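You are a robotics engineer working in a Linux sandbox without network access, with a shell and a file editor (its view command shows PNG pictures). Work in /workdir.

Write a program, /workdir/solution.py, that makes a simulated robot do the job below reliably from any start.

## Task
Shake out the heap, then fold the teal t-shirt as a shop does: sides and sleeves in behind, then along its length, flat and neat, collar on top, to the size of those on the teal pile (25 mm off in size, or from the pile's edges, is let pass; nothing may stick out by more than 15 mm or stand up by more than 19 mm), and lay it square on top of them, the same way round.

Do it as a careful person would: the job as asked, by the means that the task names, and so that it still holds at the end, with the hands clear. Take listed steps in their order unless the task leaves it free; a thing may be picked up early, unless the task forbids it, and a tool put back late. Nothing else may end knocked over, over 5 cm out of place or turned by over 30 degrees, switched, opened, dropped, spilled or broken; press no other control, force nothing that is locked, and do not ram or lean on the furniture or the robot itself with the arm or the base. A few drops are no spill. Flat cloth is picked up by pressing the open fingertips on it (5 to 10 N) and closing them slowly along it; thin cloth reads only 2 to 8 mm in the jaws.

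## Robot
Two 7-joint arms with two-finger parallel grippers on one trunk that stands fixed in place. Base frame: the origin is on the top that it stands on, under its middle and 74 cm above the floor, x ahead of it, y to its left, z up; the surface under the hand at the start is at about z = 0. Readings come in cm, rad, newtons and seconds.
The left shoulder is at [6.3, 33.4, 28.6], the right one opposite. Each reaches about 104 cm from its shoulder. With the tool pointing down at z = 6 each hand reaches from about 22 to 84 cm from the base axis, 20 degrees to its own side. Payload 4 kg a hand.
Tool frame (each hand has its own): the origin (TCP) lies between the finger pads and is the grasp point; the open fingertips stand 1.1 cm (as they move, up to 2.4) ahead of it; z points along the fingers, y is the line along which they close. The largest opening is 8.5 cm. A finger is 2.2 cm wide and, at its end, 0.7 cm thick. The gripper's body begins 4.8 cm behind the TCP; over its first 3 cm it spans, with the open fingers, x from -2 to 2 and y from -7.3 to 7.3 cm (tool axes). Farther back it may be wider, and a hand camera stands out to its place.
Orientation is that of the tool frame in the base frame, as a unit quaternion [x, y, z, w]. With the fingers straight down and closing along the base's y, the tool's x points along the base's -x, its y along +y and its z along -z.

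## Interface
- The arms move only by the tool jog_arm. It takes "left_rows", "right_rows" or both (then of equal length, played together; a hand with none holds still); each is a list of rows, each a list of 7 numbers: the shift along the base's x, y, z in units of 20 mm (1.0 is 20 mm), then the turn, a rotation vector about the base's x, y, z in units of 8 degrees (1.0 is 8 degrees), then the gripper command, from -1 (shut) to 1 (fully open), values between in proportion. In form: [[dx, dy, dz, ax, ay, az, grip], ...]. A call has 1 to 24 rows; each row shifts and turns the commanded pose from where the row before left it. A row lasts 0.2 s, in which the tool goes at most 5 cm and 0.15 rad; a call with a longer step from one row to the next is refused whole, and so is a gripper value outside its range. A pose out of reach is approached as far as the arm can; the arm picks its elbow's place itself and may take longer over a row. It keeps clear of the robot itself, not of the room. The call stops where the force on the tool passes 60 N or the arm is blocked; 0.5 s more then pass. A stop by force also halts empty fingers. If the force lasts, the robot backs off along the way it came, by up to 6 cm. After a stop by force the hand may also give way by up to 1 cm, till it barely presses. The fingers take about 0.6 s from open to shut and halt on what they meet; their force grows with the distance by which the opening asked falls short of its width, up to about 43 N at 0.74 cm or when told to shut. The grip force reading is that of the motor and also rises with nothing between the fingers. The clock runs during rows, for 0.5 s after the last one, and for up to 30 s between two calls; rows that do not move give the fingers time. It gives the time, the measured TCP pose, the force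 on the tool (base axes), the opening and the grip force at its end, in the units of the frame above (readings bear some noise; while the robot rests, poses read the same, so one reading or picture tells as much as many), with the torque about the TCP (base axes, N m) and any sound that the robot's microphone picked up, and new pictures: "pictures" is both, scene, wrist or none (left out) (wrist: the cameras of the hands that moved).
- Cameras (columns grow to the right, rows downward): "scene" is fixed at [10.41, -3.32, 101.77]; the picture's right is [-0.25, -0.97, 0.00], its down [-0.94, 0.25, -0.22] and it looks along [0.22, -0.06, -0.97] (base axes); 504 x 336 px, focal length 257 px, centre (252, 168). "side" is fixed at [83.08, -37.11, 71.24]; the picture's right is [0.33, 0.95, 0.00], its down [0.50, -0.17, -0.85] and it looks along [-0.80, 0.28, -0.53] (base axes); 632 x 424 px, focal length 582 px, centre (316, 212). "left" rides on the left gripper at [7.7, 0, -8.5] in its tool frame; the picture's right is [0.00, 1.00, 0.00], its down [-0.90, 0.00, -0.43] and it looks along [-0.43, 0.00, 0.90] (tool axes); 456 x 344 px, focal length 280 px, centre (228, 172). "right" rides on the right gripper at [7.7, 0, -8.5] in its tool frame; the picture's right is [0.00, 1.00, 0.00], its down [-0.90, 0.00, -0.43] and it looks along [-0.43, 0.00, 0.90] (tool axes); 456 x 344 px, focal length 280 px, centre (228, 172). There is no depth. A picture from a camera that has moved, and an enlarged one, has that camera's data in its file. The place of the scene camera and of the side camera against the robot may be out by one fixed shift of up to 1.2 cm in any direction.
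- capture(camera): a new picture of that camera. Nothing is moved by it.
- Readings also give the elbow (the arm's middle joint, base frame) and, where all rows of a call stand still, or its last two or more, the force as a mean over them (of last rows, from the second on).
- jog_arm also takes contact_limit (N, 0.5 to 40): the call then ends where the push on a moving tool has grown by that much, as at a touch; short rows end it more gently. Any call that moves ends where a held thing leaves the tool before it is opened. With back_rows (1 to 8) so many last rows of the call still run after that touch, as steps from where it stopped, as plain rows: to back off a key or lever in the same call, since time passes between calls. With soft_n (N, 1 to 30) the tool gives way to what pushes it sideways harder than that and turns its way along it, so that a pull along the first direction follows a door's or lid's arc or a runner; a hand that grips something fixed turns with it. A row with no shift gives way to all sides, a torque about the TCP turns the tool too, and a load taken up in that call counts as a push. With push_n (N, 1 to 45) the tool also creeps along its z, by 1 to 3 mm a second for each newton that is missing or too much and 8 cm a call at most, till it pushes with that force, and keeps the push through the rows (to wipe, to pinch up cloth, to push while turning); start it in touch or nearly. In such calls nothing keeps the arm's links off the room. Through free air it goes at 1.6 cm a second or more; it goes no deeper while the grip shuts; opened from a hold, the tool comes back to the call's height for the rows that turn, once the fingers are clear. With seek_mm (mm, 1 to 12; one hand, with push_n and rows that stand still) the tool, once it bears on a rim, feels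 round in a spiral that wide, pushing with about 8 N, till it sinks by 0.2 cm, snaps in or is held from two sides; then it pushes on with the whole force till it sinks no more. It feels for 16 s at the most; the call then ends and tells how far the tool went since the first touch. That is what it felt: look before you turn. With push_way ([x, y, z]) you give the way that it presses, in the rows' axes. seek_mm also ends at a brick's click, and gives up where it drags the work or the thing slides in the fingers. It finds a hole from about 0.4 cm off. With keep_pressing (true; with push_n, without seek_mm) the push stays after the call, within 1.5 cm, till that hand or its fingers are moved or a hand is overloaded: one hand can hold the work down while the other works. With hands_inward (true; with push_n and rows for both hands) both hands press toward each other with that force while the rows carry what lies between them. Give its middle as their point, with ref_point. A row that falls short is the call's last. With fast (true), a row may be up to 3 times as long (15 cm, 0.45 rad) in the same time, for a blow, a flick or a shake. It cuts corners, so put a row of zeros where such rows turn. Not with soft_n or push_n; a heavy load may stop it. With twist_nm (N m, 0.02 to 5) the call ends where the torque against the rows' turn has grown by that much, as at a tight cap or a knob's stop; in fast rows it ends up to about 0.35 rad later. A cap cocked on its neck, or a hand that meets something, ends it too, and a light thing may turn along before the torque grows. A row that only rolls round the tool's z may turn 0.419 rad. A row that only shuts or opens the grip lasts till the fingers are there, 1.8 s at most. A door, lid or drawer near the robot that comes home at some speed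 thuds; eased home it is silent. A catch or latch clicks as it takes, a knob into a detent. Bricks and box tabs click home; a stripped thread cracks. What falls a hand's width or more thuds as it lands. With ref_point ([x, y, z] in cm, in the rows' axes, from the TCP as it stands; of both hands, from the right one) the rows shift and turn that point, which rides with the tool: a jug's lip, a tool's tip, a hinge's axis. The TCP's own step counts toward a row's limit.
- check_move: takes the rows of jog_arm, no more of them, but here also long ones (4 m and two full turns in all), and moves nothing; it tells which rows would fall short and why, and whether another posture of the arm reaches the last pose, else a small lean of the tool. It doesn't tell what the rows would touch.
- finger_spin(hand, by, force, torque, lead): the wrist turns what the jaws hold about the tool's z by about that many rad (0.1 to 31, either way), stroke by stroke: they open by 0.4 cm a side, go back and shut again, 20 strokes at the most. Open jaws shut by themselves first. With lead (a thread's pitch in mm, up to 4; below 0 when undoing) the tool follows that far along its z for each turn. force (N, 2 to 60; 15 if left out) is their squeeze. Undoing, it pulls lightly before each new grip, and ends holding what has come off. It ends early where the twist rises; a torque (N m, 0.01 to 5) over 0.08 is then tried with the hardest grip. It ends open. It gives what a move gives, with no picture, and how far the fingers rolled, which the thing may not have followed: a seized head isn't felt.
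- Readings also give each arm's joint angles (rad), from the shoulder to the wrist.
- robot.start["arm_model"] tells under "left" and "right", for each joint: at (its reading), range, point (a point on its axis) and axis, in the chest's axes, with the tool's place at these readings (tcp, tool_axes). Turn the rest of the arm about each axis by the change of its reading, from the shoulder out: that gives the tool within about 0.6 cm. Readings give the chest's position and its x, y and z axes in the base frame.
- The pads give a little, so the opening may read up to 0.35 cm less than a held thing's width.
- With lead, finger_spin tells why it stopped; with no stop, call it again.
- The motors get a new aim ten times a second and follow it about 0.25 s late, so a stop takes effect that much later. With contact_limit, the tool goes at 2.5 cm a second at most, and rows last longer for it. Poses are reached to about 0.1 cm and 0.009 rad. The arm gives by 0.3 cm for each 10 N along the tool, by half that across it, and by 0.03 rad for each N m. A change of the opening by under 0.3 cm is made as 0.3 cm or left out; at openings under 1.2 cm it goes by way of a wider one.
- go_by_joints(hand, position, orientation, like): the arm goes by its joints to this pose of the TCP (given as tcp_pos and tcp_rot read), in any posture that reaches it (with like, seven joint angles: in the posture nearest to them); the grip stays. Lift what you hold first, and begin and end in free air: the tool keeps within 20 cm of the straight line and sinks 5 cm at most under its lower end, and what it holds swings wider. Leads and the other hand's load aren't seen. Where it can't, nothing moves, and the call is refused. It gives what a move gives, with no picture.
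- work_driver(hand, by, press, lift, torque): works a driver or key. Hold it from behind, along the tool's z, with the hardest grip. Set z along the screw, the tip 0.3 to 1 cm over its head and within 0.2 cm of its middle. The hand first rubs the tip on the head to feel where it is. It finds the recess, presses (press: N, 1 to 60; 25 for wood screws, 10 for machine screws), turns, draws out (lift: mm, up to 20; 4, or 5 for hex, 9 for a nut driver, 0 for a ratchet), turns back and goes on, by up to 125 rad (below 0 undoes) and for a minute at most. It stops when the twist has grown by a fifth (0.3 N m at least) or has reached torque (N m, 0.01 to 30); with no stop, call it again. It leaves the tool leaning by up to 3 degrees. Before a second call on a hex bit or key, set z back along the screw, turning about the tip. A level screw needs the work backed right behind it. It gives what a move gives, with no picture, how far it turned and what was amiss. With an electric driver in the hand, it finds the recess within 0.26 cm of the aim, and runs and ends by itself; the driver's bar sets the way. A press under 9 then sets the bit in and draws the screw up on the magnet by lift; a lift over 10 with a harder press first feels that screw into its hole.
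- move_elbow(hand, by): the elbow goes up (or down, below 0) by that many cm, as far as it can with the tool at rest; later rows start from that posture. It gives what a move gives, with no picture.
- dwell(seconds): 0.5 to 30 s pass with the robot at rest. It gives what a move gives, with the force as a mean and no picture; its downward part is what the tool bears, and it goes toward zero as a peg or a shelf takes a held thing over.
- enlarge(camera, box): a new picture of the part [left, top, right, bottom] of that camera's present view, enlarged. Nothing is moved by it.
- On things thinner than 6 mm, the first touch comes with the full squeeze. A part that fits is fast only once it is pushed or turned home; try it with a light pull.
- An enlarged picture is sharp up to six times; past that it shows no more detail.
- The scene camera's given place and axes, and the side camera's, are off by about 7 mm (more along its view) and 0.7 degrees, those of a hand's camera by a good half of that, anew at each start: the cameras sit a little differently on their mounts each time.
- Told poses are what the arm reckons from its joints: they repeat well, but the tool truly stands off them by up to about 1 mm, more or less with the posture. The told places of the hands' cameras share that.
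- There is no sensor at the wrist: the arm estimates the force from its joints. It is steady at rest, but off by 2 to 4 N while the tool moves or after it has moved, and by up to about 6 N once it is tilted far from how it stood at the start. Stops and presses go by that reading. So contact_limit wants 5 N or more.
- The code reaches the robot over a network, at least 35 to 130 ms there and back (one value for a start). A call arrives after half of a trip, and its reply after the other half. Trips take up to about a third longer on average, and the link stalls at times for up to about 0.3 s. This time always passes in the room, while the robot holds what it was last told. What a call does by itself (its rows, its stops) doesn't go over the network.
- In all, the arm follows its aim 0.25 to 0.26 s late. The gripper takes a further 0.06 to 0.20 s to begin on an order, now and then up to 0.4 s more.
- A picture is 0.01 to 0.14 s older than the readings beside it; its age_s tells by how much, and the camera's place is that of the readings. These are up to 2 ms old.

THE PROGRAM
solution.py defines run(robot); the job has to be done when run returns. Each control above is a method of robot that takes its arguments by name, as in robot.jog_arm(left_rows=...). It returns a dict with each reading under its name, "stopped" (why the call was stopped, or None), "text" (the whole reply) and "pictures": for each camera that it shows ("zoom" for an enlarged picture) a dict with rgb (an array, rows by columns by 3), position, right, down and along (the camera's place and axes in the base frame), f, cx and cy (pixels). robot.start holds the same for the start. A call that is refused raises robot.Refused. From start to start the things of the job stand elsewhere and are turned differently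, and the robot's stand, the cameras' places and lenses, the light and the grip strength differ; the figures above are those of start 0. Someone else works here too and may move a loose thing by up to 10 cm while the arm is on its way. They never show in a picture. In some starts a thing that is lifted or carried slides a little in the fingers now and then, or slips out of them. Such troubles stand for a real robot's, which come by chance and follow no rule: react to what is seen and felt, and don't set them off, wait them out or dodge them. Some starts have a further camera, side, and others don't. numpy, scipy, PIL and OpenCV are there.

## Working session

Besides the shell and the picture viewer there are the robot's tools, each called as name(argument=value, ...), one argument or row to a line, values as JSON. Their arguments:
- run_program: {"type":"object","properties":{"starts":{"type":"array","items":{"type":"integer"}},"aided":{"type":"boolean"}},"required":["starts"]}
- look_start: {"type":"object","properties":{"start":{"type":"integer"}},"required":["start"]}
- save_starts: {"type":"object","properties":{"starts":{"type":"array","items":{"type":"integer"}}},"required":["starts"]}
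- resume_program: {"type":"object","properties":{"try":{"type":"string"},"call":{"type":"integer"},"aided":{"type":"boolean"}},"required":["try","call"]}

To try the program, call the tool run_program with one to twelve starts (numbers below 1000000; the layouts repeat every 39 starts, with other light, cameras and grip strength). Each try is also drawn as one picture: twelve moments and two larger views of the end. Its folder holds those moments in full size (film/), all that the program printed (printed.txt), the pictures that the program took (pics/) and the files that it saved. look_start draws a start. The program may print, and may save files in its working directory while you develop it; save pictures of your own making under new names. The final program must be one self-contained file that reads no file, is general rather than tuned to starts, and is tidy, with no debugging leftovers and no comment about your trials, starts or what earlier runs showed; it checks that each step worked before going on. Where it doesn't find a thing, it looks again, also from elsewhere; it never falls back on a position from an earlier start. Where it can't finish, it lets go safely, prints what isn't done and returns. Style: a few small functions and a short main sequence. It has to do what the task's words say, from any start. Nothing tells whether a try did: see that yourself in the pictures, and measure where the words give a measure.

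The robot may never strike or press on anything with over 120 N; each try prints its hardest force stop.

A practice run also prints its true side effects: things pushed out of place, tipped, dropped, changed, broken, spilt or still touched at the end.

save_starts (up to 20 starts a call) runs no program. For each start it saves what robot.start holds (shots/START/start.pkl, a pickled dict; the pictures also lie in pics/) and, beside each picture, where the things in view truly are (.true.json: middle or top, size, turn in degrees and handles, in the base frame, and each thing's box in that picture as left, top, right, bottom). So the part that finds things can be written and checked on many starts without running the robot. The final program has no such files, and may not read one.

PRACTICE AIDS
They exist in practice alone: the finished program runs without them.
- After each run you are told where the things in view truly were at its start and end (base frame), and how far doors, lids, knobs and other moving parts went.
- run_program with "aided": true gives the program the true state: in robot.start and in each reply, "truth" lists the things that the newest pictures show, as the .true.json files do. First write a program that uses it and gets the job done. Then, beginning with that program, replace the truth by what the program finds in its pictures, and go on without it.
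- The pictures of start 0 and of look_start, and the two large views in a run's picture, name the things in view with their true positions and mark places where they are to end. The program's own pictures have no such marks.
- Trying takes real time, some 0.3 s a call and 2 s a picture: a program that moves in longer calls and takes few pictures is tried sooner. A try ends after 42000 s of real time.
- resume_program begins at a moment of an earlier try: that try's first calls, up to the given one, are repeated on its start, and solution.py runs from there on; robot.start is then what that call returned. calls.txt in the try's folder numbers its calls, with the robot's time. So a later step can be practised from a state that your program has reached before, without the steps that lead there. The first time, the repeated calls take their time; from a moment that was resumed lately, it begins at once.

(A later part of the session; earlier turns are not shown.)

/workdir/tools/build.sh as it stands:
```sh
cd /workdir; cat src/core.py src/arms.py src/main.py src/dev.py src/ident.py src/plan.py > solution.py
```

```bash
cd /workdir; cat src/main.py
```

```text
# ---------------------------------------------------------------- looking round

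def find_pile(arms):
    """The pile's rectangle, the height of its top and the table's far end."""
    for x, y in ((38, 26), (46, 8), (34, 44), (50, 26)):
        try:
            middle = box_round(Plan(arms.look("left", [x, y, 70], [x - 2, y, 0]), 3.0).keep_pile()).middle
            break
        except Trouble:
            continue
    else:
        raise Trouble("no pile of folded shirts is in sight")
    top = arms.feel_height("left", middle)
    pic = arms.look("left", at_height(middle, 58) + [2, 0, 0], middle - [6, 0, 0])
    pile = box_round(Plan(pic, top - 0.7).keep_pile())
    pile.top, pile.far = top, table_end(Plan(pic, 0.0), 0, (pile.middle[1] - 45, pile.middle[1] - 20))
    pile.hem_y = pile.middle[1] - 23
    return pile


def see_shirt(pic, pile, z=0.5):
    plan = Plan(pic, z)
    pile_seen = SimpleNamespace(**vars(pile))
    pile_seen.middle = pile.middle + (pile.middle - at_height(plan.eye)) * 0.5 * pile.top / (plan.eye[2] - pile.top)
    return plan.keep(~plan.inside(pile_seen, 1.5))


def overview(arms, pile):
    y = pile.hem_y - 33
    arms.move({"left": ([42, pile.middle[1] + 6, 38], 0, 1), "right": ([44, min(y, -25), 38], 0, -1)})
    plan = see_shirt(arms.look("right", [39, y, 73], [37, y, 0], grip=-1), pile)
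    arms.go("right", [46, -40, 36], -20)
    return plan


def find_tip(arms, pile, middle):
    """A place just inside the end of cloth that sticks out farthest from the heap, and the way that it points."""
    eye = np.array([max(middle[0], 34), middle[1], 55])
    plan = see_shirt(arms.look("right", eye, at_height(middle) - [3, 0, 0], at_height(eye) - [6, -33, 0]), pile, 1.0)
    middle, rim = plan.xyz[plan.cloth].mean(0), plan.rim()
    reach = np.linalg.norm(rim - middle, axis=1)
    tip = rim[np.linalg.norm(rim - rim[reach.argmax()], axis=1) < 1.5].mean(0)
    out = unit(tip - middle)
    return tip - 2.8 * out, bearing(out)


def facing(hand, p, heading):
    """Of heading and its opposite, the one that puts the camera on the side away from the arm's base."""
    outward = bearing(np.subtract(p, [6, 33 * SIDE[hand], 0]))
    return outward + (heading - outward + 90) % 180 - 90


def find_collar(plan, shoulders=((3.5, -13), (3.5, 13))):
    """The middle of the collar's points, the way to the hem and the way to the far side."""
    origin, heading, score = plan.fit([shoulders[0], *COLLAR, shoulders[1]], range(66, 115, 3))
    note("collar", neck=origin + 2.2 * way(heading), heading=heading, score=score, yellow=plan.yellow.sum() * CELL ** 2)
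    if score < 0.55:
        raise Trouble("the collar does not lie open")
    return origin, way(heading), way(heading - 90)


# ---------------------------------------------------------------- shaking out

def level_hand(heading):
    return tool(way(heading), -UP)


def lift_heap(arms, pile):
    plan = overview(arms, pile)
    arms.go("left", [58, 40, 27], level_hand(-100))
    p, heading = find_tip(arms, pile, plan.xyz[plan.cloth].mean(0))
    arms.pinch({"right": (p, facing("right", p, heading))})
    arms.move({"right": (at_height(p, 20),)}, {"right": ([44, -8, 60], 30)}, {"right": ([45, -8, 99], 30)})
    arms.shake(["right"], 1)


def catch_lowest(arms):
    """Take the hanging cloth's lowest tip with the left hand; gives the hanging length."""
    holder, ahead = arms.pos("right"), way(-88)
    for _ in range(3):
        arms.move({"left": ([59, 16, 27], level_hand(-115), 1)})
        first = lowest_ray(arms.picture("left"), holder)
        arms.move({"left": (sum(first) - 17 * ahead + 1.8 * UP, level_hand(-88))})
        tip = meeting_point([first, lowest_ray(arms.picture("left"), holder)])
        note("tip", first=sum(first), tip=tip)
        if np.linalg.norm(tip - sum(first)) < 14:
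            arms.move({"left": (tip - 9 * ahead + 2 * UP,)}, {"left": (tip + 0.5 * ahead + 2 * UP,)}, step=3)
            arms.set_grip(["left"], -1)
            if arms.state["left_width"] > 0.1:
                return np.linalg.norm(holder - tip)
            arms.move({"left": (tip - 15 * ahead, level_hand(-88), 1)})
    raise Trouble("the lowest tip was not caught")


def lay_diagonal(arms, pile, length):
    x1 = min(62, pile.far - 5)
    x0, left = max(27, x1 - 34), pile.hem_y - 1
    right = left - min(68, length - 7)

    def both(x, z):
        return {"left": ([x, left, z], 70), "right": ([x, right, z], 0)}

    arms.move({"right": ([42, (right - 8) / 2, 80], 10), "left": ([44, left, 42], tool([0.4, -0.8, -1], way(80)))}, both(x0, 54))
    arms.shake(HANDS, 1)
    arms.move(both(x0 + 2, 44), both(x1, 13))
    arms.set_grip(["right"], 0.2)
    arms.move({"right": ([x1 - 6, right + 6, 30], 10, 1)})
    return see_shirt(arms.look("right", [x1 - 18, right + 24, 52], [x1 - 27, right + 24, 0], [1, 0.5, 0]), pile)


def along_y(left, right, camera=-90, rise=0.0):
    """Legs for two hands that hold a line of the shirt across the robot."""
    return lambda x, z: {"left": ([x, left, z + rise], camera), "right": ([x, right, z], camera)}


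def take_near_side(arms, pile, plan):
    """With the hem's corner in the left hand, take the shoulder on the same side and lift both."""
    origin, heading, score = plan.fit(SLEEVE, range(0, 91, 3))
    note("diagonal", neck=origin + 2.2 * way(heading), heading=heading, score=score)
    if score < 0.62:
        raise Trouble("no sleeve lies open")
    p, left = origin + 8.8 * way(heading) + 21 * way(heading + 90), pile.hem_y - 1
    arms.pinch({"right": (p, heading)})
    arms.move({"right": (p + [8, -6, 18], heading + 10), "left": ([52, left, 26], 70)}, along_y(left, left - 54, 70, 1.5)(44, 59))
    return along_y(left, arms.stretch(9), 70, 1.5)


def draw_over_edge(arms, pile, both, x, sweep=0.0):
    """Shake the shirt by the held line and draw it over the table's far edge, so that it lies flat with that line at x."""
    arms.move(both(46, 58))
    arms.shake(HANDS, 1)
    arms.move(both(pile.far + 8, 54), both(pile.far + 9, 27), both(pile.far - 11, 20), both(x + 3, 7), both(x, 3.5))
    arms.release(HANDS, {hand: sweep * way(180) for hand in HANDS})
    return overview(arms, pile)


def take_far_line(arms, pile, plan, half):
    """Pinch the flat shirt at the shoulder and the hem, half from its middle, and lift that line."""
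    origin, u, far = find_collar(plan, ((4.3, -15), (3.5, 13)))
    side = plan.edge(plan.edge(origin + 30 * u + 5 * far, u) - 8 * u, far)
    on_line = side - (HALF_HEM + 0.3 - half) * far
    shoulder = origin + (0.42 * half) * u + half * far
    u = unit(on_line - shoulder)
    hem = plan.edge(on_line - 8 * u, u) - 2.5 * u
    length, left = np.linalg.norm(hem - shoulder), pile.hem_y - 2.5
    note("line", side=side, shoulder=shoulder, hem=hem, length=length)
    if not 50 < length < 63:
        raise Trouble("the shirt does not lie flat")
    arms.pinch({"left": (hem, bearing(-u)), "right": (shoulder, bearing(-u))})
    slack = along_y(left, left - length + 1)
    arms.move(slack((shoulder[0] + hem[0]) / 2 - 6, 20), slack(48, 57))
    return along_y(left, left - length - V.taut)


# ---------------------------------------------------------------- folding

def pitched(heading, camera, pitch):
    """Fingers down and then turned toward heading by pitch."""
    return Rotation.from_rotvec(-np.radians(pitch) * way(heading + 90)) * tool(-UP, way(camera))


def sleeve_end(plan, pile, origin, u, far):
    """The place to pinch the far sleeve: just inside its tip, or short of the table's edge."""
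    cloth = plan.xyz[plan.cloth]
    cloth = cloth[(cloth[:, 0] < pile.far - 2.5) & ((cloth - origin) @ u < 34)]
    along, out = (cloth - origin) @ u, (cloth - origin) @ far
    tip = along[out > out.max() - 1.5]
    return origin + min(tip.min() + 2.5, tip.mean()) * u + (out.max() - (2.6 if np.ptp(tip) < 9 else 1.3)) * far


def fold_far_side(arms, pile, plan):
    origin, u, far = find_collar(plan, ((4.3, -15), (3.0, 12)))
    near = [plan.edge(origin + d * u, -far) for d in (9, 59)]
    corner = plan.edge(plan.edge(origin + 40 * u + 14 * far, u) - 2.8 * u, far)
    grips = {"right": sleeve_end(plan, pile, origin, u, far), "left": corner - 2.2 * far}
    note("half", near=[(n - origin) @ far for n in near], grips=[[(p - origin) @ u, (p - origin) @ far] for p in grips.values()])
    heading = bearing(near[1] - near[0]) - 90
    far = way(heading)
    arms.pinch({hand: (p, heading - 90) for hand, p in grips.items()})
    beyond = {hand: (p - near[0]) @ far - V.width for hand, p in grips.items()}

    def both(turn):
        leg = {}
        for hand, p in grips.items():
            r = beyond[hand] - V.short * turn / 180
            shift = (r * np.cos(np.radians(turn)) - beyond[hand]) * far
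            leg[hand] = (at_height(p + shift, 3.2 + turn / 200 + 0.8 * max(r, 4) * np.sin(np.radians(turn))), pitched(heading, heading - 90, V.lean * turn / 180))
        return leg

    arms.move(*[both(turn) for turn in range(30, 181, 30)], step=3.5)
    peek("side", ("side",))
    arms.release(HANDS, {hand: -V.sweep * far for hand in HANDS}, 2.5)
    return overview(arms, pile)


def abreast(middle, z, heading, half, camera=90, pitch=0, apart=0):
    """A leg for two hands side by side across heading; their cameras are turned from it by camera, their wrists leant apart."""
    return {hand: (at_height(middle, z) + SIDE[hand] * half * way(heading + 90),
                   Rotation.from_euler("x", -SIDE[hand] * apart, degrees=True) * pitched(heading, heading + camera, pitch)) for hand in HANDS}


def fold_length(arms, pile, plan):
    """Take the strip's hem, draw the strip up to the pile and lay the hem on the shoulders."""
    origin, u, far = find_collar(plan)
    sides = {d: [plan.edge(origin + d * u + 6 * s * far * (s > 0), s * far) for s in (1, -1)] for d in (8, 14, 22, 44, 54, 62)}
    note("strip", widths=[np.linalg.norm(a - b) for a, b in sides.values()], mids=[((a + b) / 2 - origin) @ far for a, b in sides.values()])
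    low = np.mean(sides[62], 0)
    u = unit(low - np.mean(sides[8], 0))
    half, camera = (V.hem_half, 90) if V.hem == "u" else (np.linalg.norm(np.subtract(*sides[62])) / 2 - V.hem_open / 2 + 0.6, V.hem_cam)
    grips = abreast(low, 0, bearing(-u), half, camera, V.hem_tilt)
    grips = {hand: (plan.edge(p, u) - (V.hem_open / 2 - 0.8 if V.hem == "u" else 2.0) * u, rot) for hand, (p, rot) in grips.items()}
    note("hem", ends=[(p - origin) @ u for p, _ in grips.values()])
    arms.move({hand: (p + 16 * UP, rot) for hand, (p, rot) in grips.items()})
    arms.pinch(grips, V.hem_open, 0.6)
    y = max(pile.middle[1] - 53, -23)
    x = min(39 + 0.5 * (y + 23), 43, pile.far - 17)

    def both(middle, z, heading=-90, pitch=0, apart=14):
        return abreast(middle, z, heading, half, camera, pitch, apart)

    arms.move(both([x + 1, low[1] + 8], 15), both([x + 2, y + 46], 32, pitch=-10))
    peek("drawn")
    arms.move(both([x + 1, y + 35], 30), both([x, y + 26], 26), both([x, y + 18], 21), step=3.5)
    origin, u, far = find_collar(see_shirt(arms.picture("left"), pile, 0.7), ((3.0, -12), (3.0, 12)))
    arms.move(both(origin + (V.hem_at + 7) * u, 12, bearing(-u), -5, 8), both(origin + (V.hem_at + 3) * u, 4.2, bearing(-u), -V.hem_lean, 3), step=3)
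    peek("hem", ("side",))
    arms.release(HANDS, {hand: -V.hem_sweep * u for hand in HANDS}, 2.5 if V.hem == "u" else 4.5, rise=7)
    arms.move({"right": ([36, -42, 22], 0, 1), "left": ([46, y + 16, 22], 0, 1)})
    return see_shirt(arms.look("left", at_height(origin + 12 * u + 2 * far, 46), origin + 12 * u - 3 * far), pile, 1.0)


def lay_on_pile(arms, pile, plan):
    """Take all layers at the shoulders, lift the folded shirt and lay it on the pile, front up."""
    origin, u, far = find_collar(plan)
    sides = {d: [plan.edge(origin + d * u, s * far) for s in (1, -1)] for d in (8, 14, 20, 26)}
    note("packet", widths=[np.linalg.norm(a - b) for a, b in sides.values()], mids=[((a + b) / 2 - origin) @ far for a, b in sides.values()])
    middle, heading = origin + far * ((np.mean(sides[8] + sides[14], 0) - origin) @ far), bearing(-u)

    def both(p, z, heading, pitch=0, apart=12):
        return abreast(p, z, heading, V.half, 90, pitch, apart)

    arms.move({"left": both(middle + 8 * u, 14, heading)["left"]})
    arms.pinch(both(middle + (V.outer + V.opening / 2) * u, 0, heading, -V.tilt, 0), V.opening, 1.2, V.force)
    peek("clamp", ("side",))
    e, top, hang = way(pile.heading), pile.top, V.hang
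    end = pile.middle + 18.1 * e
    arms.move(both(middle + 12 * u + 4 * far, 15, heading), both([48, middle[1] + 24], top + hang - 3, 0.7 * heading), step=3.5)
    peek("lifted")
    arms.move(both([52, pile.middle[1] - 8], top + hang + 3, 0.3 * heading, 10), both(end + V.beyond * e, top + hang + 3, pile.heading, 20), step=3)
    peek("over", ("side",))
    last = end - V.rest * e
    pitch = np.clip(2 * (last[0] - 25), 0, V.pitch)
    arms.move(both(end + (V.beyond - 1) * e, top + hang - 1.5, pile.heading, 20), both(end + (V.beyond - 9) * e, top + hang - 9, pile.heading, 25),
              both(last + 4 * e, top + 8.5, pile.heading, pitch, 5), both(last, top + V.low, pile.heading, pitch, 3), step=2.5)
    peek("put", ("side",))
    arms.release(HANDS, {hand: -V.put_sweep * e for hand in HANDS}, V.put_open)


def pat_down(arms, pile, gap=1.3):
    """Pat the folds along both sides and the far end with the open fingertips."""
    e, n, z = way(pile.heading), way(pile.heading + 90), pile.top + tip_ahead(8.5) + gap
    legs = []
    spots = [(x, 12, 90) for x in (-10, -5.8, 7, 11.2)] + [(16.5, 9, 0)]
    for x, half, camera in spots:
        def both(h):
            return {hand: (at_height(pile.middle + x * e + SIDE[hand] * half * n, z + h), pile.heading + camera, 1) for hand in HANDS}
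        if not legs:
            arms.move(both(14))
        legs += [both(6), both(0), both(0), both(6)]
    arms.move(*legs, step=3)
    arms.move(both(16))


def do_job(robot):
    arms = Arms(robot)
    arms.go("right", [45, -50, 45], 0)
    arms.go("left", [44, 12, 48], -20)
    pile = find_pile(arms)
    note("pile", pile=pile)
    lift_heap(arms, pile)
    length = catch_lowest(arms)
    note("caught", length=length)
    plan = lay_diagonal(arms, pile, length)
    near = np.clip(pile.far - 52, 15, 22)
    plan = draw_over_edge(arms, pile, take_near_side(arms, pile, plan), near)
    if plan.yellow.sum() * CELL ** 2 < 20:
        plan = draw_over_edge(arms, pile, take_far_line(arms, pile, plan, 20.2), near)
    plan = draw_over_edge(arms, pile, take_far_line(arms, pile, plan, V.ridge), near, V.ridge_sweep)
    plan = fold_far_side(arms, pile, plan)
    plan = fold_length(arms, pile, plan)
    lay_on_pile(arms, pile, plan)
    inspect(arms, pile, "end")
```

```bash
cd /workdir; cat tools/fake.py | head -120
```

```text
"""kinematic dry run with schematic pictures: checks that code runs, poses have margin and arms keep apart"""
import sys,pickle,numpy as np,os,json,glob,cv2
sys.path.insert(0,'/workdir/tools'); from common import project
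from scipy.spatial.transform import Rotation as Rot
os.makedirs('/tmp/dry',exist_ok=True)
src=open('/workdir/solution.py').read()
LIM = np.array([3.05, 2.19, 3.05, 2.53, 3.05, 2.04, 3.05])
def layout(sid):
    T={'p':dict(centre={8:[50,37],25:[42.4,35]}.get(sid),yaw=88)}
    for f in glob.glob(f'/workdir/shots/{sid}/pics/*.true.json'):
        for t in json.load(open(f))['things']:
            if t['name']=='teal t-shirt': T['s']=t
            elif t['name'].startswith('folded') and t['centre'][2]>2: T['p']=t
    return T
def balls(h,p,R):
    q=G['posture'](h,p,R); s=G['SIDE'][h]; M=R.as_matrix(); p=np.array(p); S=np.array([6,33*s,28.57]); az=-s*q[0]
    E=S+42.08*np.array([np.sin(q[1])*np.cos(az),np.sin(q[1])*np.sin(az),np.cos(q[1])]); W=p-30.95*M[:,2]
    o=[(a+(b-a)*t,r) for a,b,r in ((S*[1,1,0],S,4.6),(S,E,5.5),(E,W,4.8),(W,p-8*M[:,2],4.6)) for t in np.linspace(0,1,10)]
    o+=[(p+M@[7.7,0,-9.5],3),(p,1.5),(p+M@[0,4.5,-6],2.5),(p+M@[0,-4.5,-6],2.5)]
    return np.array([x[0] for x in o]),np.array([x[1] for x in o])
def stack():
    fr,st=sys._getframe(1),[]
    while fr: st.append(fr.f_code.co_name); fr=fr.f_back
    return st
TOP=[(2,-9.7),(0,-7.7),(1.7,-4.5),(2.2,0),(1.7,4.5),(0,7.7),(2,9.7)]
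HALF=[(6.8,20.8),(17.3,36),(29.8,29.6),(28.4,24.3),(67.5,22.7)]
MIR=lambda l:[(u,-v) for u,v in l[::-1]]
STAGES=('lay_diagonal','draw_over_edge','fold_far_side','fold_length','lay_on_pile')
class R:
    dry=1
    class Refused(Exception): pass
    def __init__(s,sid):
        s.start=pickle.load(open(f'/workdir/shots/{sid}/start.pkl','rb')); s.s=dict(s.start); s.t=0; s.bad={}; T=layout(sid)
        s.p=np.array(T['p']['centre'][:2]); s.yaw=T['p']['yaw']-90; s.far=57+5*np.ceil((s.p[0]-37.5)/5)
        s.heap=np.array(T['s']['centre'][:2]); s.tip=np.array(T['s']['own_corners'][2][:2]); s.rel={}; s.stage='heap'; s.drags=0; s.O=None
    def out(s): s.s=dict(s.s,t=round(s.t,1)); return s.s
    def flag(s,k,v,info):
        st=[x for x in stack() if x not in('flag','chk','jog_arm','call','jog','move','go_by_joints')]; i=max(i for i,x in enumerate(st) if x in('do_job','test_job')); k=('/'.join(st[:i][::-1][:3]),k)
        if k not in s.bad or v<s.bad[k][0]: s.bad[k]=(round(float(v),2),info)
    def chk(s):
        B={}
        for h in ('left','right'):
            p,R=s.s[h+'_tcp_pos'],Rot.from_quat(s.s[h+'_tcp_rot']); q=G['posture'](h,p,R); m=min((LIM-abs(q)).min(),q[3]-0.3); s.s[h+'_joint angles']=q.tolist()
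            if s.t>7 and not m>0.03: s.flag('lim '+h,m if m==m else -9,(np.round(p).tolist(),np.round(q,1).tolist()))
            if s.t>7 and q[1]<-0.25 and s.s[h+'_width']==0.4 and 'overview' not in stack(): s.flag('q2 '+h,q[1],np.round(p).tolist())
            B[h]=balls(h,p,R); c,r=B[h]; g=(np.hypot(c[:,0],c[:,1])-r-np.where(c[:,2]<8,7,3)).min()
            if s.t>7 and g<3: s.flag('pole '+h,g,np.round(p).tolist())
            g=(np.linalg.norm(c[30:,None]-c[:10],axis=2)-r[30:,None]-r[:10]).min()
            if g<3: s.flag('base '+h,g,np.round(p).tolist())
            g=(c[30:41,2]-r[30:41]).min()
            if g<1: s.flag('table '+h,g,np.round(p).tolist())
        g=(np.linalg.norm(B['left'][0][:,None]-B['right'][0],axis=2)-B['left'][1][:,None]-B['right'][1]); ij=np.unravel_index(g.argmin(),g.shape); g=g.min()
        if g<3 and s.t>7: s.flag('arms',g,[np.round(s.s[h+'_tcp_pos']).tolist() for h in B]+[int(i) for i in ij])
    def go_by_joints(s,hand,position,orientation,like=None):
        s.s=dict(s.s); s.s[hand+'_tcp_pos']=position; s.s[hand+'_tcp_rot']=orientation; s.t+=4; s.chk(); return s.out()
    def jog_arm(s,**k):
        s.s=dict(s.s); n=max(len(k.get(h+'_rows') or []) for h in ('left','right')); assert 0<n<=24
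        if 'contact_limit' in k: n=n*5//9
        for i in range(n):
            for h in ('left','right'):
                rows=k.get(h+'_rows')
                if not rows: continue
                r=np.array(rows[i]); f=3 if k.get('fast') else 1
                assert np.linalg.norm(r[:3])*2<=5*f and np.radians(np.linalg.norm(r[3:6])*8)<=0.15*f and -1<=r[6]<=1,r
                s.s[h+'_tcp_pos']=(np.array(s.s[h+'_tcp_pos'])+2*r[:3]).round(3).tolist()
                s.s[h+'_tcp_rot']=(Rot.from_rotvec(np.radians(8*r[3:6]))*Rot.from_quat(s.s[h+'_tcp_rot'])).as_quat().tolist()
                if s.s[h+'_width']<=0.4 and r[6]>-0.9 and 'set_grip' in stack():
                    st=stack(); p=np.array(s.s[h+'_tcp_pos'][:2])
                    for name in STAGES:
                        if name in st: s.stage=name; s.rel[h]=p; s.drags+=(name=='draw_over_edge' and h=='right'); break
                s.s[h+'_width']=max(0.4,(r[6]+1)*4.25)
            s.chk()
        s.t+=0.5+0.2*n; return s.out()
    def capture(s,camera):
        if camera not in('left','right'): return dict(s.out(),pictures={camera:None})
        R_=Rot.from_quat(s.s[camera+'_tcp_rot']); p=np.array(s.s[camera+'_tcp_pos'])
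        c=dict(position=p+R_.apply([7.7,0,-8.5]),right=R_.apply([0,1,0]),down=R_.apply([-0.9023,0,-0.4311]),along=R_.apply([-0.4311,0,0.9023]),f=280,cx=228,cy=172)
        im=np.full((344,456,3),(70,55,30),np.uint8); way=G['way']; TEAL=(40,125,130); YEL=(220,190,70)
        def poly(P,col):
            P=np.array(P,float); P=np.concatenate([a+(b-a)*np.linspace(0,1,20)[:,None] for a,b in zip(P,np.roll(P,-1,0))]); P=P[(P-c['position'])@c['along']>2]
            if len(P)>2: cv2.fillPoly(im,[np.int32(np.clip(project(c,P),-4000,4000)*8-4)],col,shift=3)
        def shirt(O,h,out,z,up=0):
            f=lambda l:[np.minimum(np.r_[O[:2],z]+u*way(h)+v*way(h+90),[s.far+1,99,99]) for u,v in l]
            poly(f(out),TEAL)
            if up: poly(f([(24,-8),(28.5,-8),(28.5,8),(24,8)]),YEL)
        poly([(-10,s.p[1]-97,0),(s.far,s.p[1]-97,0),(s.far,s.p[1]+25,0),(-10,s.p[1]+25,0)],(190,190,180))
        shirt(s.p-18.6*way(s.yaw)[:2],s.yaw,TOP+[(4,14.3),(37.2,14.3),(37.2,-14.3),(4,-14.3)],3.9,1)
        L=np.array(s.s['right_tcp_pos']); st=stack(); rect=lambda l:TOP+[(4,13.5),(l,13.5),(l,-13.5),(4,-13.5)]
        if 'catch_lowest' in st: poly([L,L+[9,0,-40],L+[6,0,-62],L+[4,3,-71],L+[-8,0,-55],L+[-7,0,-30]],TEAL)
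        elif s.stage=='heap':
            a=G['bearing'](s.tip-s.heap); poly([np.r_[s.tip,0]]+[np.r_[s.heap,0]+11*way(a+t) for t in range(30,340,20)],TEAL)
        elif s.stage=='lay_diagonal': shirt(s.rel['right']+[-19,9],43,TOP+HALF+MIR(HALF),0.3)
        elif s.stage=='draw_over_edge' and s.drags<3: shirt(s.rel['right']+[19,-8.8],91,TOP+[(6.8,21),(67.5,22.7)]+MIR(HALF),0.3,s.drags==2)
        elif s.stage=='draw_over_edge': s.O=s.rel['right']+[13,-6]; shirt(s.O,90,TOP+[(4,13.5),(67.5,13.5)]+MIR(HALF),0.3)
        elif s.stage=='fold_far_side' and 'overview' in st: shirt(s.O,90,rect(67.5),0.3)
        elif s.stage=='fold_far_side': s.O=L[:2]+[9,-18]; shirt(s.O,87,rect(36),0.3)
        elif s.stage=='fold_length': shirt(s.O,87,rect(36),0.6)
        else: shirt(s.p-18.3*way(s.yaw)[:2],s.yaw,rect(36.5),6,1)
        return dict(s.out(),pictures={camera:dict(c,rgb=im)})
    def dwell(s,seconds): s.t+=seconds; return s.out()
os.chdir('/tmp/dry')
for sid in map(int,sys.argv[1:]):
    open('log.txt','w'); G={}; exec(src,G); r=R(sid); G['run'](r); print('start',sid,'time',round(r.t),r.stage)
    for k,v in r.bad.items(): print('   ',k,v)
```

```bash
cd /workdir; cat > src/plan.py <<'EOF'
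DEFAULT = dict(last=2.3, taut=2.0, ridge=14.3, ridge_sweep=0.0, width=27.0, short=4.0, lean=25, sweep=4.0,
               hem="u", hem_half=10.0, hem_open=5.0, hem_tilt=4, hem_at=4.5, hem_cam=0, hem_lean=12, hem_sweep=4.0,
               half=10.5, outer=1.0, opening=7.5, tilt=4, force=7, hang=31.0, beyond=1.0, rest=29.5, pitch=20, low=4.0, put_sweep=5.0, put_open=3.0)
PLAN = {
 0: {},
 19: dict(hem_tilt=0, tilt=0, opening=6.5),
 23: dict(hem_tilt=8, tilt=10, opening=7.5),
 6: dict(hem="v", hem_cam=180, hem_tilt=0, hem_open=6.0),
 21: dict(hem="v", hem_cam=180, hem_tilt=0, hem_open=7.0, half=9.6),
 13: dict(hem_at=6.0, opening=8.3, hem_open=6.0),
 12: dict(hem_sweep=0.0, put_sweep=0.0, sweep=0.0, hem_at=3.0),
 8: dict(ridge_sweep=3.0, hem_open=4.0, half=9.6),
 25: dict(hem_lean=25, pitch=30, put_open=4.5),
 30: dict(hem_lean=0, hem_sweep=6.0, pitch=5, put_sweep=7.0),
 2: dict(hem_at=7.5, opening=6.0, outer=0.0),
 7: dict(hem_half=11.0, half=11.5, force=10),
}
EOF
sh tools/build.sh; python tools/fake.py 0 19 23 6 21 13 12 8 25 30 2 7 2>&1 | tail -40
```

```text
start 0 time 232 lay_on_pile
start 19 time 238 lay_on_pile
start 23 time 236 lay_on_pile
    ('lay_on_pile/pinch', 'arms') (1.79, [[49.0, -19.0, 10.0], [28.0, -18.0, 10.0], 27, 29])
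start 6 time 241 lay_on_pile
start 21 time 235 lay_on_pile
    ('fold_length/release', 'arms') (2.86, [[48.0, -20.0, 4.0], [27.0, -19.0, 4.0], 27, 29])
    ('lay_on_pile/pinch', 'arms') (2.93, [[47.0, -18.0, 11.0], [29.0, -21.0, 12.0], 38, 40])
start 13 time 238 lay_on_pile
start 12 time 235 lay_on_pile
start 8 time 238 lay_on_pile
start 25 time 235 lay_on_pile
start 30 time 237 lay_on_pile
start 2 time 240 lay_on_pile
start 7 time 238 lay_on_pile
```

run_program(
  starts=[0,19,23,6,21,13,12,8,25,30,2,7],
  aided=true,
)

```text
start 0: the program ran to its end; ended at 138 s after 52 calls; force stops 0; side effects: none; picture: runs/014_start0/film.png
truly, at the start (base frame, cm): teal t-shirt middle [18.2, -11.7, 4.4], its own corners (two of the hem, then the upper outer ends) [[27.6, -12.3, 0.4], [16.8, -13.4, 0.2], [28.1, -0.2, 1.2], [24.0, -18.6, 0.1]], the middle of its top edge [7.7, -6.9, 0.4], 12% lying open; folded teal t-shirt middle [36.9, 24.4, 2.9], turned 90.0 degrees; folded teal t-shirt middle [35.1, 25.3, 0.9], turned 87.0 degrees
truly, at the end (base frame, cm): teal t-shirt middle [34.0, -34.1, 0.1], its own corners (two of the hem, then the upper outer ends) [[13.9, 1.5, 0.8], [44.1, -26.3, 2.3], [62.3, -45.6, -9.7], [24.1, -49.7, 0.1]], the middle of its top edge [35.7, -62.9, 0.2], 67% lying open; folded teal t-shirt middle [36.9, 24.4, 2.9], turned 90.0 degrees; folded teal t-shirt middle [35.1, 25.3, 0.9], turned 87.0 degrees
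trouble the shirt does not lie flat

start 19: the program ran to its end; ended at 142 s after 52 calls; force stops 0; side effects: none; picture: runs/014_start19/film.png
truly, at the start (base frame, cm): teal t-shirt middle [17.0, 4.4, 4.4], its own corners (two of the hem, then the upper outer ends) [[26.3, 2.4, 0.4], [15.5, 2.9, 0.2], [28.5, 14.4, 1.2], [21.8, -3.3, 0.1]], the middle of its top edge [7.4, 10.7, 0.4], 12% lying open; folded teal t-shirt middle [41.4, 40.4, 2.9], turned 93.0 degrees; folded teal t-shirt middle [39.7, 40.7, 0.9], turned 91.0 degrees
truly, at the end (base frame, cm): teal t-shirt middle [34.0, -17.6, 0.4], its own corners (two of the hem, then the upper outer ends) [[12.3, 18.4, 0.2], [46.8, -4.6, 0.6], [66.1, -33.9, -4.4], [22.2, -32.5, 0.1]], the middle of its top edge [33.0, -47.1, 0.2], 74% lying open; folded teal t-shirt middle [41.4, 40.4, 2.9], turned 93.0 degrees
trouble the shirt does not lie flat

start 23: the program ran to its end; ended at 113 s after 41 calls; force stops 0; side effects: run shirt is still touched; picture: runs/014_start23/film.png
truly, at the start (base frame, cm): teal t-shirt middle [34.7, -15.7, 4.4], its own corners (two of the hem, then the upper outer ends) [[43.9, -17.9, 0.4], [33.1, -17.2, 0.2], [46.5, -6.2, 1.2], [39.3, -23.6, 0.1]], the middle of its top edge [25.3, -9.1, 0.4], 12% lying open; folded teal t-shirt middle [50.3, 20.2, 2.9], turned 92.0 degrees; folded teal t-shirt middle [48.5, 20.8, 0.9], turned 89.0 degrees
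truly, at the end (base frame, cm): teal t-shirt middle [43.2, 2.0, 23.0], its own corners (two of the hem, then the upper outer ends) [[44.1, -1.7, 61.4], [46.2, 8.6, 28.4], [41.4, -6.6, 0.7], [41.1, 12.3, 15.3]], the middle of its top edge [40.7, -0.6, 4.0], 10% lying open
trouble the right hand holds no cloth

start 6: the program ran to its end; ended at 141 s after 52 calls; force stops 0; side effects: none; picture: runs/014_start6/film.png
truly, at the start (base frame, cm): teal t-shirt middle [25.0, 5.4, 4.4], its own corners (two of the hem, then the upper outer ends) [[34.4, 5.2, 0.4], [23.7, 3.6, 0.2], [34.3, 17.3, 1.2], [31.2, -1.3, 0.1]], the middle of its top edge [14.3, 9.6, 0.4], 12% lying open; folded teal t-shirt middle [52.2, 39.5, 2.9], turned 91.0 degrees; folded teal t-shirt middle [50.4, 40.1, 0.9], turned 89.0 degrees
truly, at the end (base frame, cm): teal t-shirt middle [40.1, -18.9, 0.6], its own corners (two of the hem, then the upper outer ends) [[14.3, 15.3, 0.2], [51.7, 2.6, 1.5], [74.9, -33.7, -0.3], [28.7, -34.0, 0.1]], the middle of its top edge [39.9, -47.2, 0.2], 68% lying open; folded teal t-shirt middle [52.2, 39.5, 2.9], turned 91.0 degrees; folded teal t-shirt middle [50.4, 40.1, 0.9], turned 89.0 degrees
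trouble the shirt does not lie flat

start 21: the program ran to its end; ended at 135 s after 51 calls; force stops 0; side effects: none; picture: runs/014_start21/film.png
truly, at the start (base frame, cm): teal t-shirt middle [22.0, -16.5, 4.4], its own corners (two of the hem, then the upper outer ends) [[31.3, -18.2, 0.4], [20.5, -18.1, 0.2], [33.1, -6.2, 1.2], [27.1, -24.1, 0.1]], the middle of its top edge [12.2, -10.5, 0.4], 12% lying open; folded teal t-shirt middle [39.0, 20.0, 2.9], turned 86.0 degrees
truly, at the end (base frame, cm): teal t-shirt middle [31.8, -39.3, 0.6], its own corners (two of the hem, then the upper outer ends) [[14.4, -1.0, 0.4], [28.3, -34.3, 2.2], [65.5, -51.5, -5.4], [23.8, -52.5, 0.1]], the middle of its top edge [34.0, -66.3, 0.2], 58% lying open; folded teal t-shirt middle [39.0, 20.0, 2.9], turned 86.0 degrees; folded teal t-shirt middle [37.4, 21.4, 0.9], turned 83.0 degrees
trouble the shirt does not lie flat

start 13: the program ran to its end; ended at 133 s after 52 calls; force stops 0; side effects: none; picture: runs/014_start13/film.png
truly, at the start (base frame, cm): teal t-shirt middle [53.2, -28.8, 4.4], its own corners (two of the hem, then the upper outer ends) [[54.0, -38.2, 0.3], [51.4, -27.8, 0.2], [65.8, -36.9, 1.2], [47.3, -35.7, 0.1]], the middle of its top edge [56.4, -17.9, 0.5], 12% lying open; folded teal t-shirt middle [49.8, 22.4, 2.9], turned 97.0 degrees; folded teal t-shirt middle [48.1, 22.3, 0.9], turned 94.0 degrees
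truly, at the end (base frame, cm): teal t-shirt middle [38.7, -37.3, 0.6], its own corners (two of the hem, then the upper outer ends) [[14.6, -5.1, 0.2], [46.1, -30.4, 0.5], [74.9, -50.8, 0.6], [28.2, -52.6, 0.1]], the middle of its top edge [39.9, -66.0, 0.2], 70% lying open; folded teal t-shirt middle [49.8, 22.4, 2.9], turned 97.0 degrees; folded teal t-shirt middle [48.1, 22.3, 0.9], turned 94.0 degrees
trouble the shirt does not lie flat

start 12: the program ran to its end; ended at 134 s after 51 calls; force stops 0; side effects: none; picture: runs/014_start12/film.png
truly, at the start (base frame, cm): teal t-shirt middle [25.8, -6.4, 4.4], its own corners (two of the hem, then the upper outer ends) [[35.2, -5.4, 0.4], [24.8, -8.4, 0.2], [33.5, 6.6, 1.2], [32.8, -12.3, 0.1]], the middle of its top edge [14.7, -3.5, 0.4], 12% lying open; folded teal t-shirt middle [40.0, 30.3, 2.9], turned 93.0 degrees; folded teal t-shirt middle [38.3, 30.8, 0.9], turned 90.0 degrees
truly, at the end (base frame, cm): teal t-shirt middle [34.2, -26.6, 0.5], its own corners (two of the hem, then the upper outer ends) [[10.6, 9.6, 0.2], [47.2, -3.7, 0.2], [66.2, -43.3, -4.6], [23.6, -41.6, 0.1]], the middle of its top edge [33.2, -56.1, 0.2], 74% lying open; folded teal t-shirt middle [40.0, 30.3, 2.9], turned 93.0 degrees; folded teal t-shirt middle [38.3, 30.8, 0.9], turned 90.0 degrees
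trouble the shirt does not lie flat

start 8: the program ran to its end; ended at 133 s after 51 calls; force stops 0; side effects: none; picture: runs/014_start8/film.png
truly, at the start (base frame, cm): teal t-shirt middle [57.8, -12.2, 4.4], its own corners (two of the hem, then the upper outer ends) [[57.0, -2.8, 0.3], [59.6, -13.2, 0.2], [45.2, -4.1, 1.2], [63.7, -5.3, 0.1]], the middle of its top edge [54.6, -23.1, 0.5], 12% lying open
truly, at the end (base frame, cm): teal t-shirt middle [39.8, -18.8, 0.5], its own corners (two of the hem, then the upper outer ends) [[20.4, 16.7, 0.2], [55.8, 2.8, 0.1], [74.1, -34.1, 0.8], [28.3, -33.3, 0.1]], the middle of its top edge [39.1, -48.9, 0.2], 78% lying open; folded teal t-shirt middle [49.7, 36.6, 2.9], turned 91.0 degrees; folded teal t-shirt middle [47.9, 37.4, 0.9], turned 88.0 degrees
truly, parts that move: brown carton back bottom flap turns from 90 (shut) to 0 (open) degrees: 0 at the start, 0 to 0 on the way, 0 at the end
trouble the shirt does not lie flat

start 25: the program ran to its end; ended at 132 s after 51 calls; force stops 0; side effects: none; picture: runs/014_start25/film.png
truly, at the start (base frame, cm): teal t-shirt middle [48.2, -13.9, 4.4], its own corners (two of the hem, then the upper outer ends) [[49.0, -23.2, 0.3], [46.4, -12.8, 0.2], [60.7, -21.9, 1.2], [42.3, -20.7, 0.1]], the middle of its top edge [51.4, -2.9, 0.5], 12% lying open
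truly, at the end (base frame, cm): teal t-shirt middle [35.1, -23.1, 0.5], its own corners (two of the hem, then the upper outer ends) [[7.1, 7.2, 0.2], [49.3, -6.6, 0.6], [70.2, -38.4, 0.1], [23.9, -38.1, 0.1]], the middle of its top edge [34.7, -52.7, 0.2], 78% lying open; folded teal t-shirt middle [43.0, 34.9, 2.9], turned 90.0 degrees; folded teal t-shirt middle [41.2, 35.8, 0.9], turned 87.0 degrees
trouble the shirt does not lie flat

start 30: the program ran to its end; ended at 143 s after 51 calls; force stops 0; side effects: none; picture: runs/014_start30/film.png
truly, at the start (base frame, cm): teal t-shirt middle [28.5, -6.2, 4.4], its own corners (two of the hem, then the upper outer ends) [[37.6, -3.8, 0.4], [27.8, -8.3, 0.2], [34.3, 7.8, 1.2], [36.2, -11.0, 0.1]], the middle of its top edge [17.1, -4.9, 0.4], 12% lying open; folded teal t-shirt middle [48.3, 29.9, 2.9], turned 81.0 degrees; folded teal t-shirt middle [46.9, 31.1, 0.9], turned 79.0 degrees
truly, at the end (base frame, cm): teal t-shirt middle [40.3, -28.4, 0.5], its own corners (two of the hem, then the upper outer ends) [[21.2, 8.0, 0.4], [53.8, -7.0, 0.1], [75.4, -42.8, 0.2], [31.2, -45.6, 0.1]], the middle of its top edge [40.5, -58.3, 0.2], 75% lying open; folded teal t-shirt middle [48.3, 29.9, 2.9], turned 81.0 degrees; folded teal t-shirt middle [46.9, 31.1, 0.9], turned 79.0 degrees
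trouble the shirt does not lie flat

start 2: the program ran to its end; ended at 135 s after 52 calls; force stops 0; side effects: none; picture: runs/014_start2/film.png
truly, at the start (base frame, cm): teal t-shirt middle [21.3, 5.7, 4.4], its own corners (two of the hem, then the upper outer ends) [[30.7, 6.4, 0.4], [20.2, 3.8, 0.2], [29.5, 18.5, 1.2], [28.1, -0.4, 0.1]], the middle of its top edge [10.3, 9.0, 0.4], 12% lying open; folded teal t-shirt middle [46.4, 39.9, 2.9], turned 94.0 degrees; folded teal t-shirt middle [44.7, 40.2, 0.9], turned 91.0 degrees
truly, at the end (base frame, cm): teal t-shirt middle [33.9, -18.8, 0.5], its own corners (two of the hem, then the upper outer ends) [[12.6, 16.7, 0.5], [47.6, 10.5, 0.6], [69.4, -34.2, 1.1], [23.4, -34.1, 0.1]], the middle of its top edge [33.7, -48.1, 0.2], 74% lying open; folded teal t-shirt middle [46.4, 39.9, 2.9], turned 94.0 degrees; folded teal t-shirt middle [44.7, 40.2, 0.9], turned 91.0 degrees
trouble the shirt does not lie flat

start 7: the program ran to its end; ended at 133 s after 52 calls; force stops 0; side effects: none; picture: runs/014_start7/film.png
truly, at the start (base frame, cm): teal t-shirt middle [21.0, -4.1, 4.4], its own corners (two of the hem, then the upper outer ends) [[30.4, -3.1, 0.4], [19.9, -6.0, 0.2], [28.8, 8.9, 1.2], [27.9, -10.0, 0.1]], the middle of its top edge [9.8, -1.0, 0.4], 12% lying open; folded teal t-shirt middle [44.4, 30.3, 2.9], turned 96.0 degrees; folded teal t-shirt middle [42.8, 30.3, 0.9], turned 93.0 degrees
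truly, at the end (base frame, cm): teal t-shirt middle [34.6, -27.8, 0.6], its own corners (two of the hem, then the upper outer ends) [[11.0, 8.4, 0.2], [47.3, -3.3, 1.0], [69.6, -44.3, 0.6], [25.7, -41.3, 0.1]], the middle of its top edge [33.2, -56.5, 0.2], 70% lying open; folded teal t-shirt middle [44.4, 30.3, 2.9], turned 96.0 degrees; folded teal t-shirt middle [42.8, 30.3, 0.9], turned 93.0 degrees
trouble the shirt does not lie flat
```

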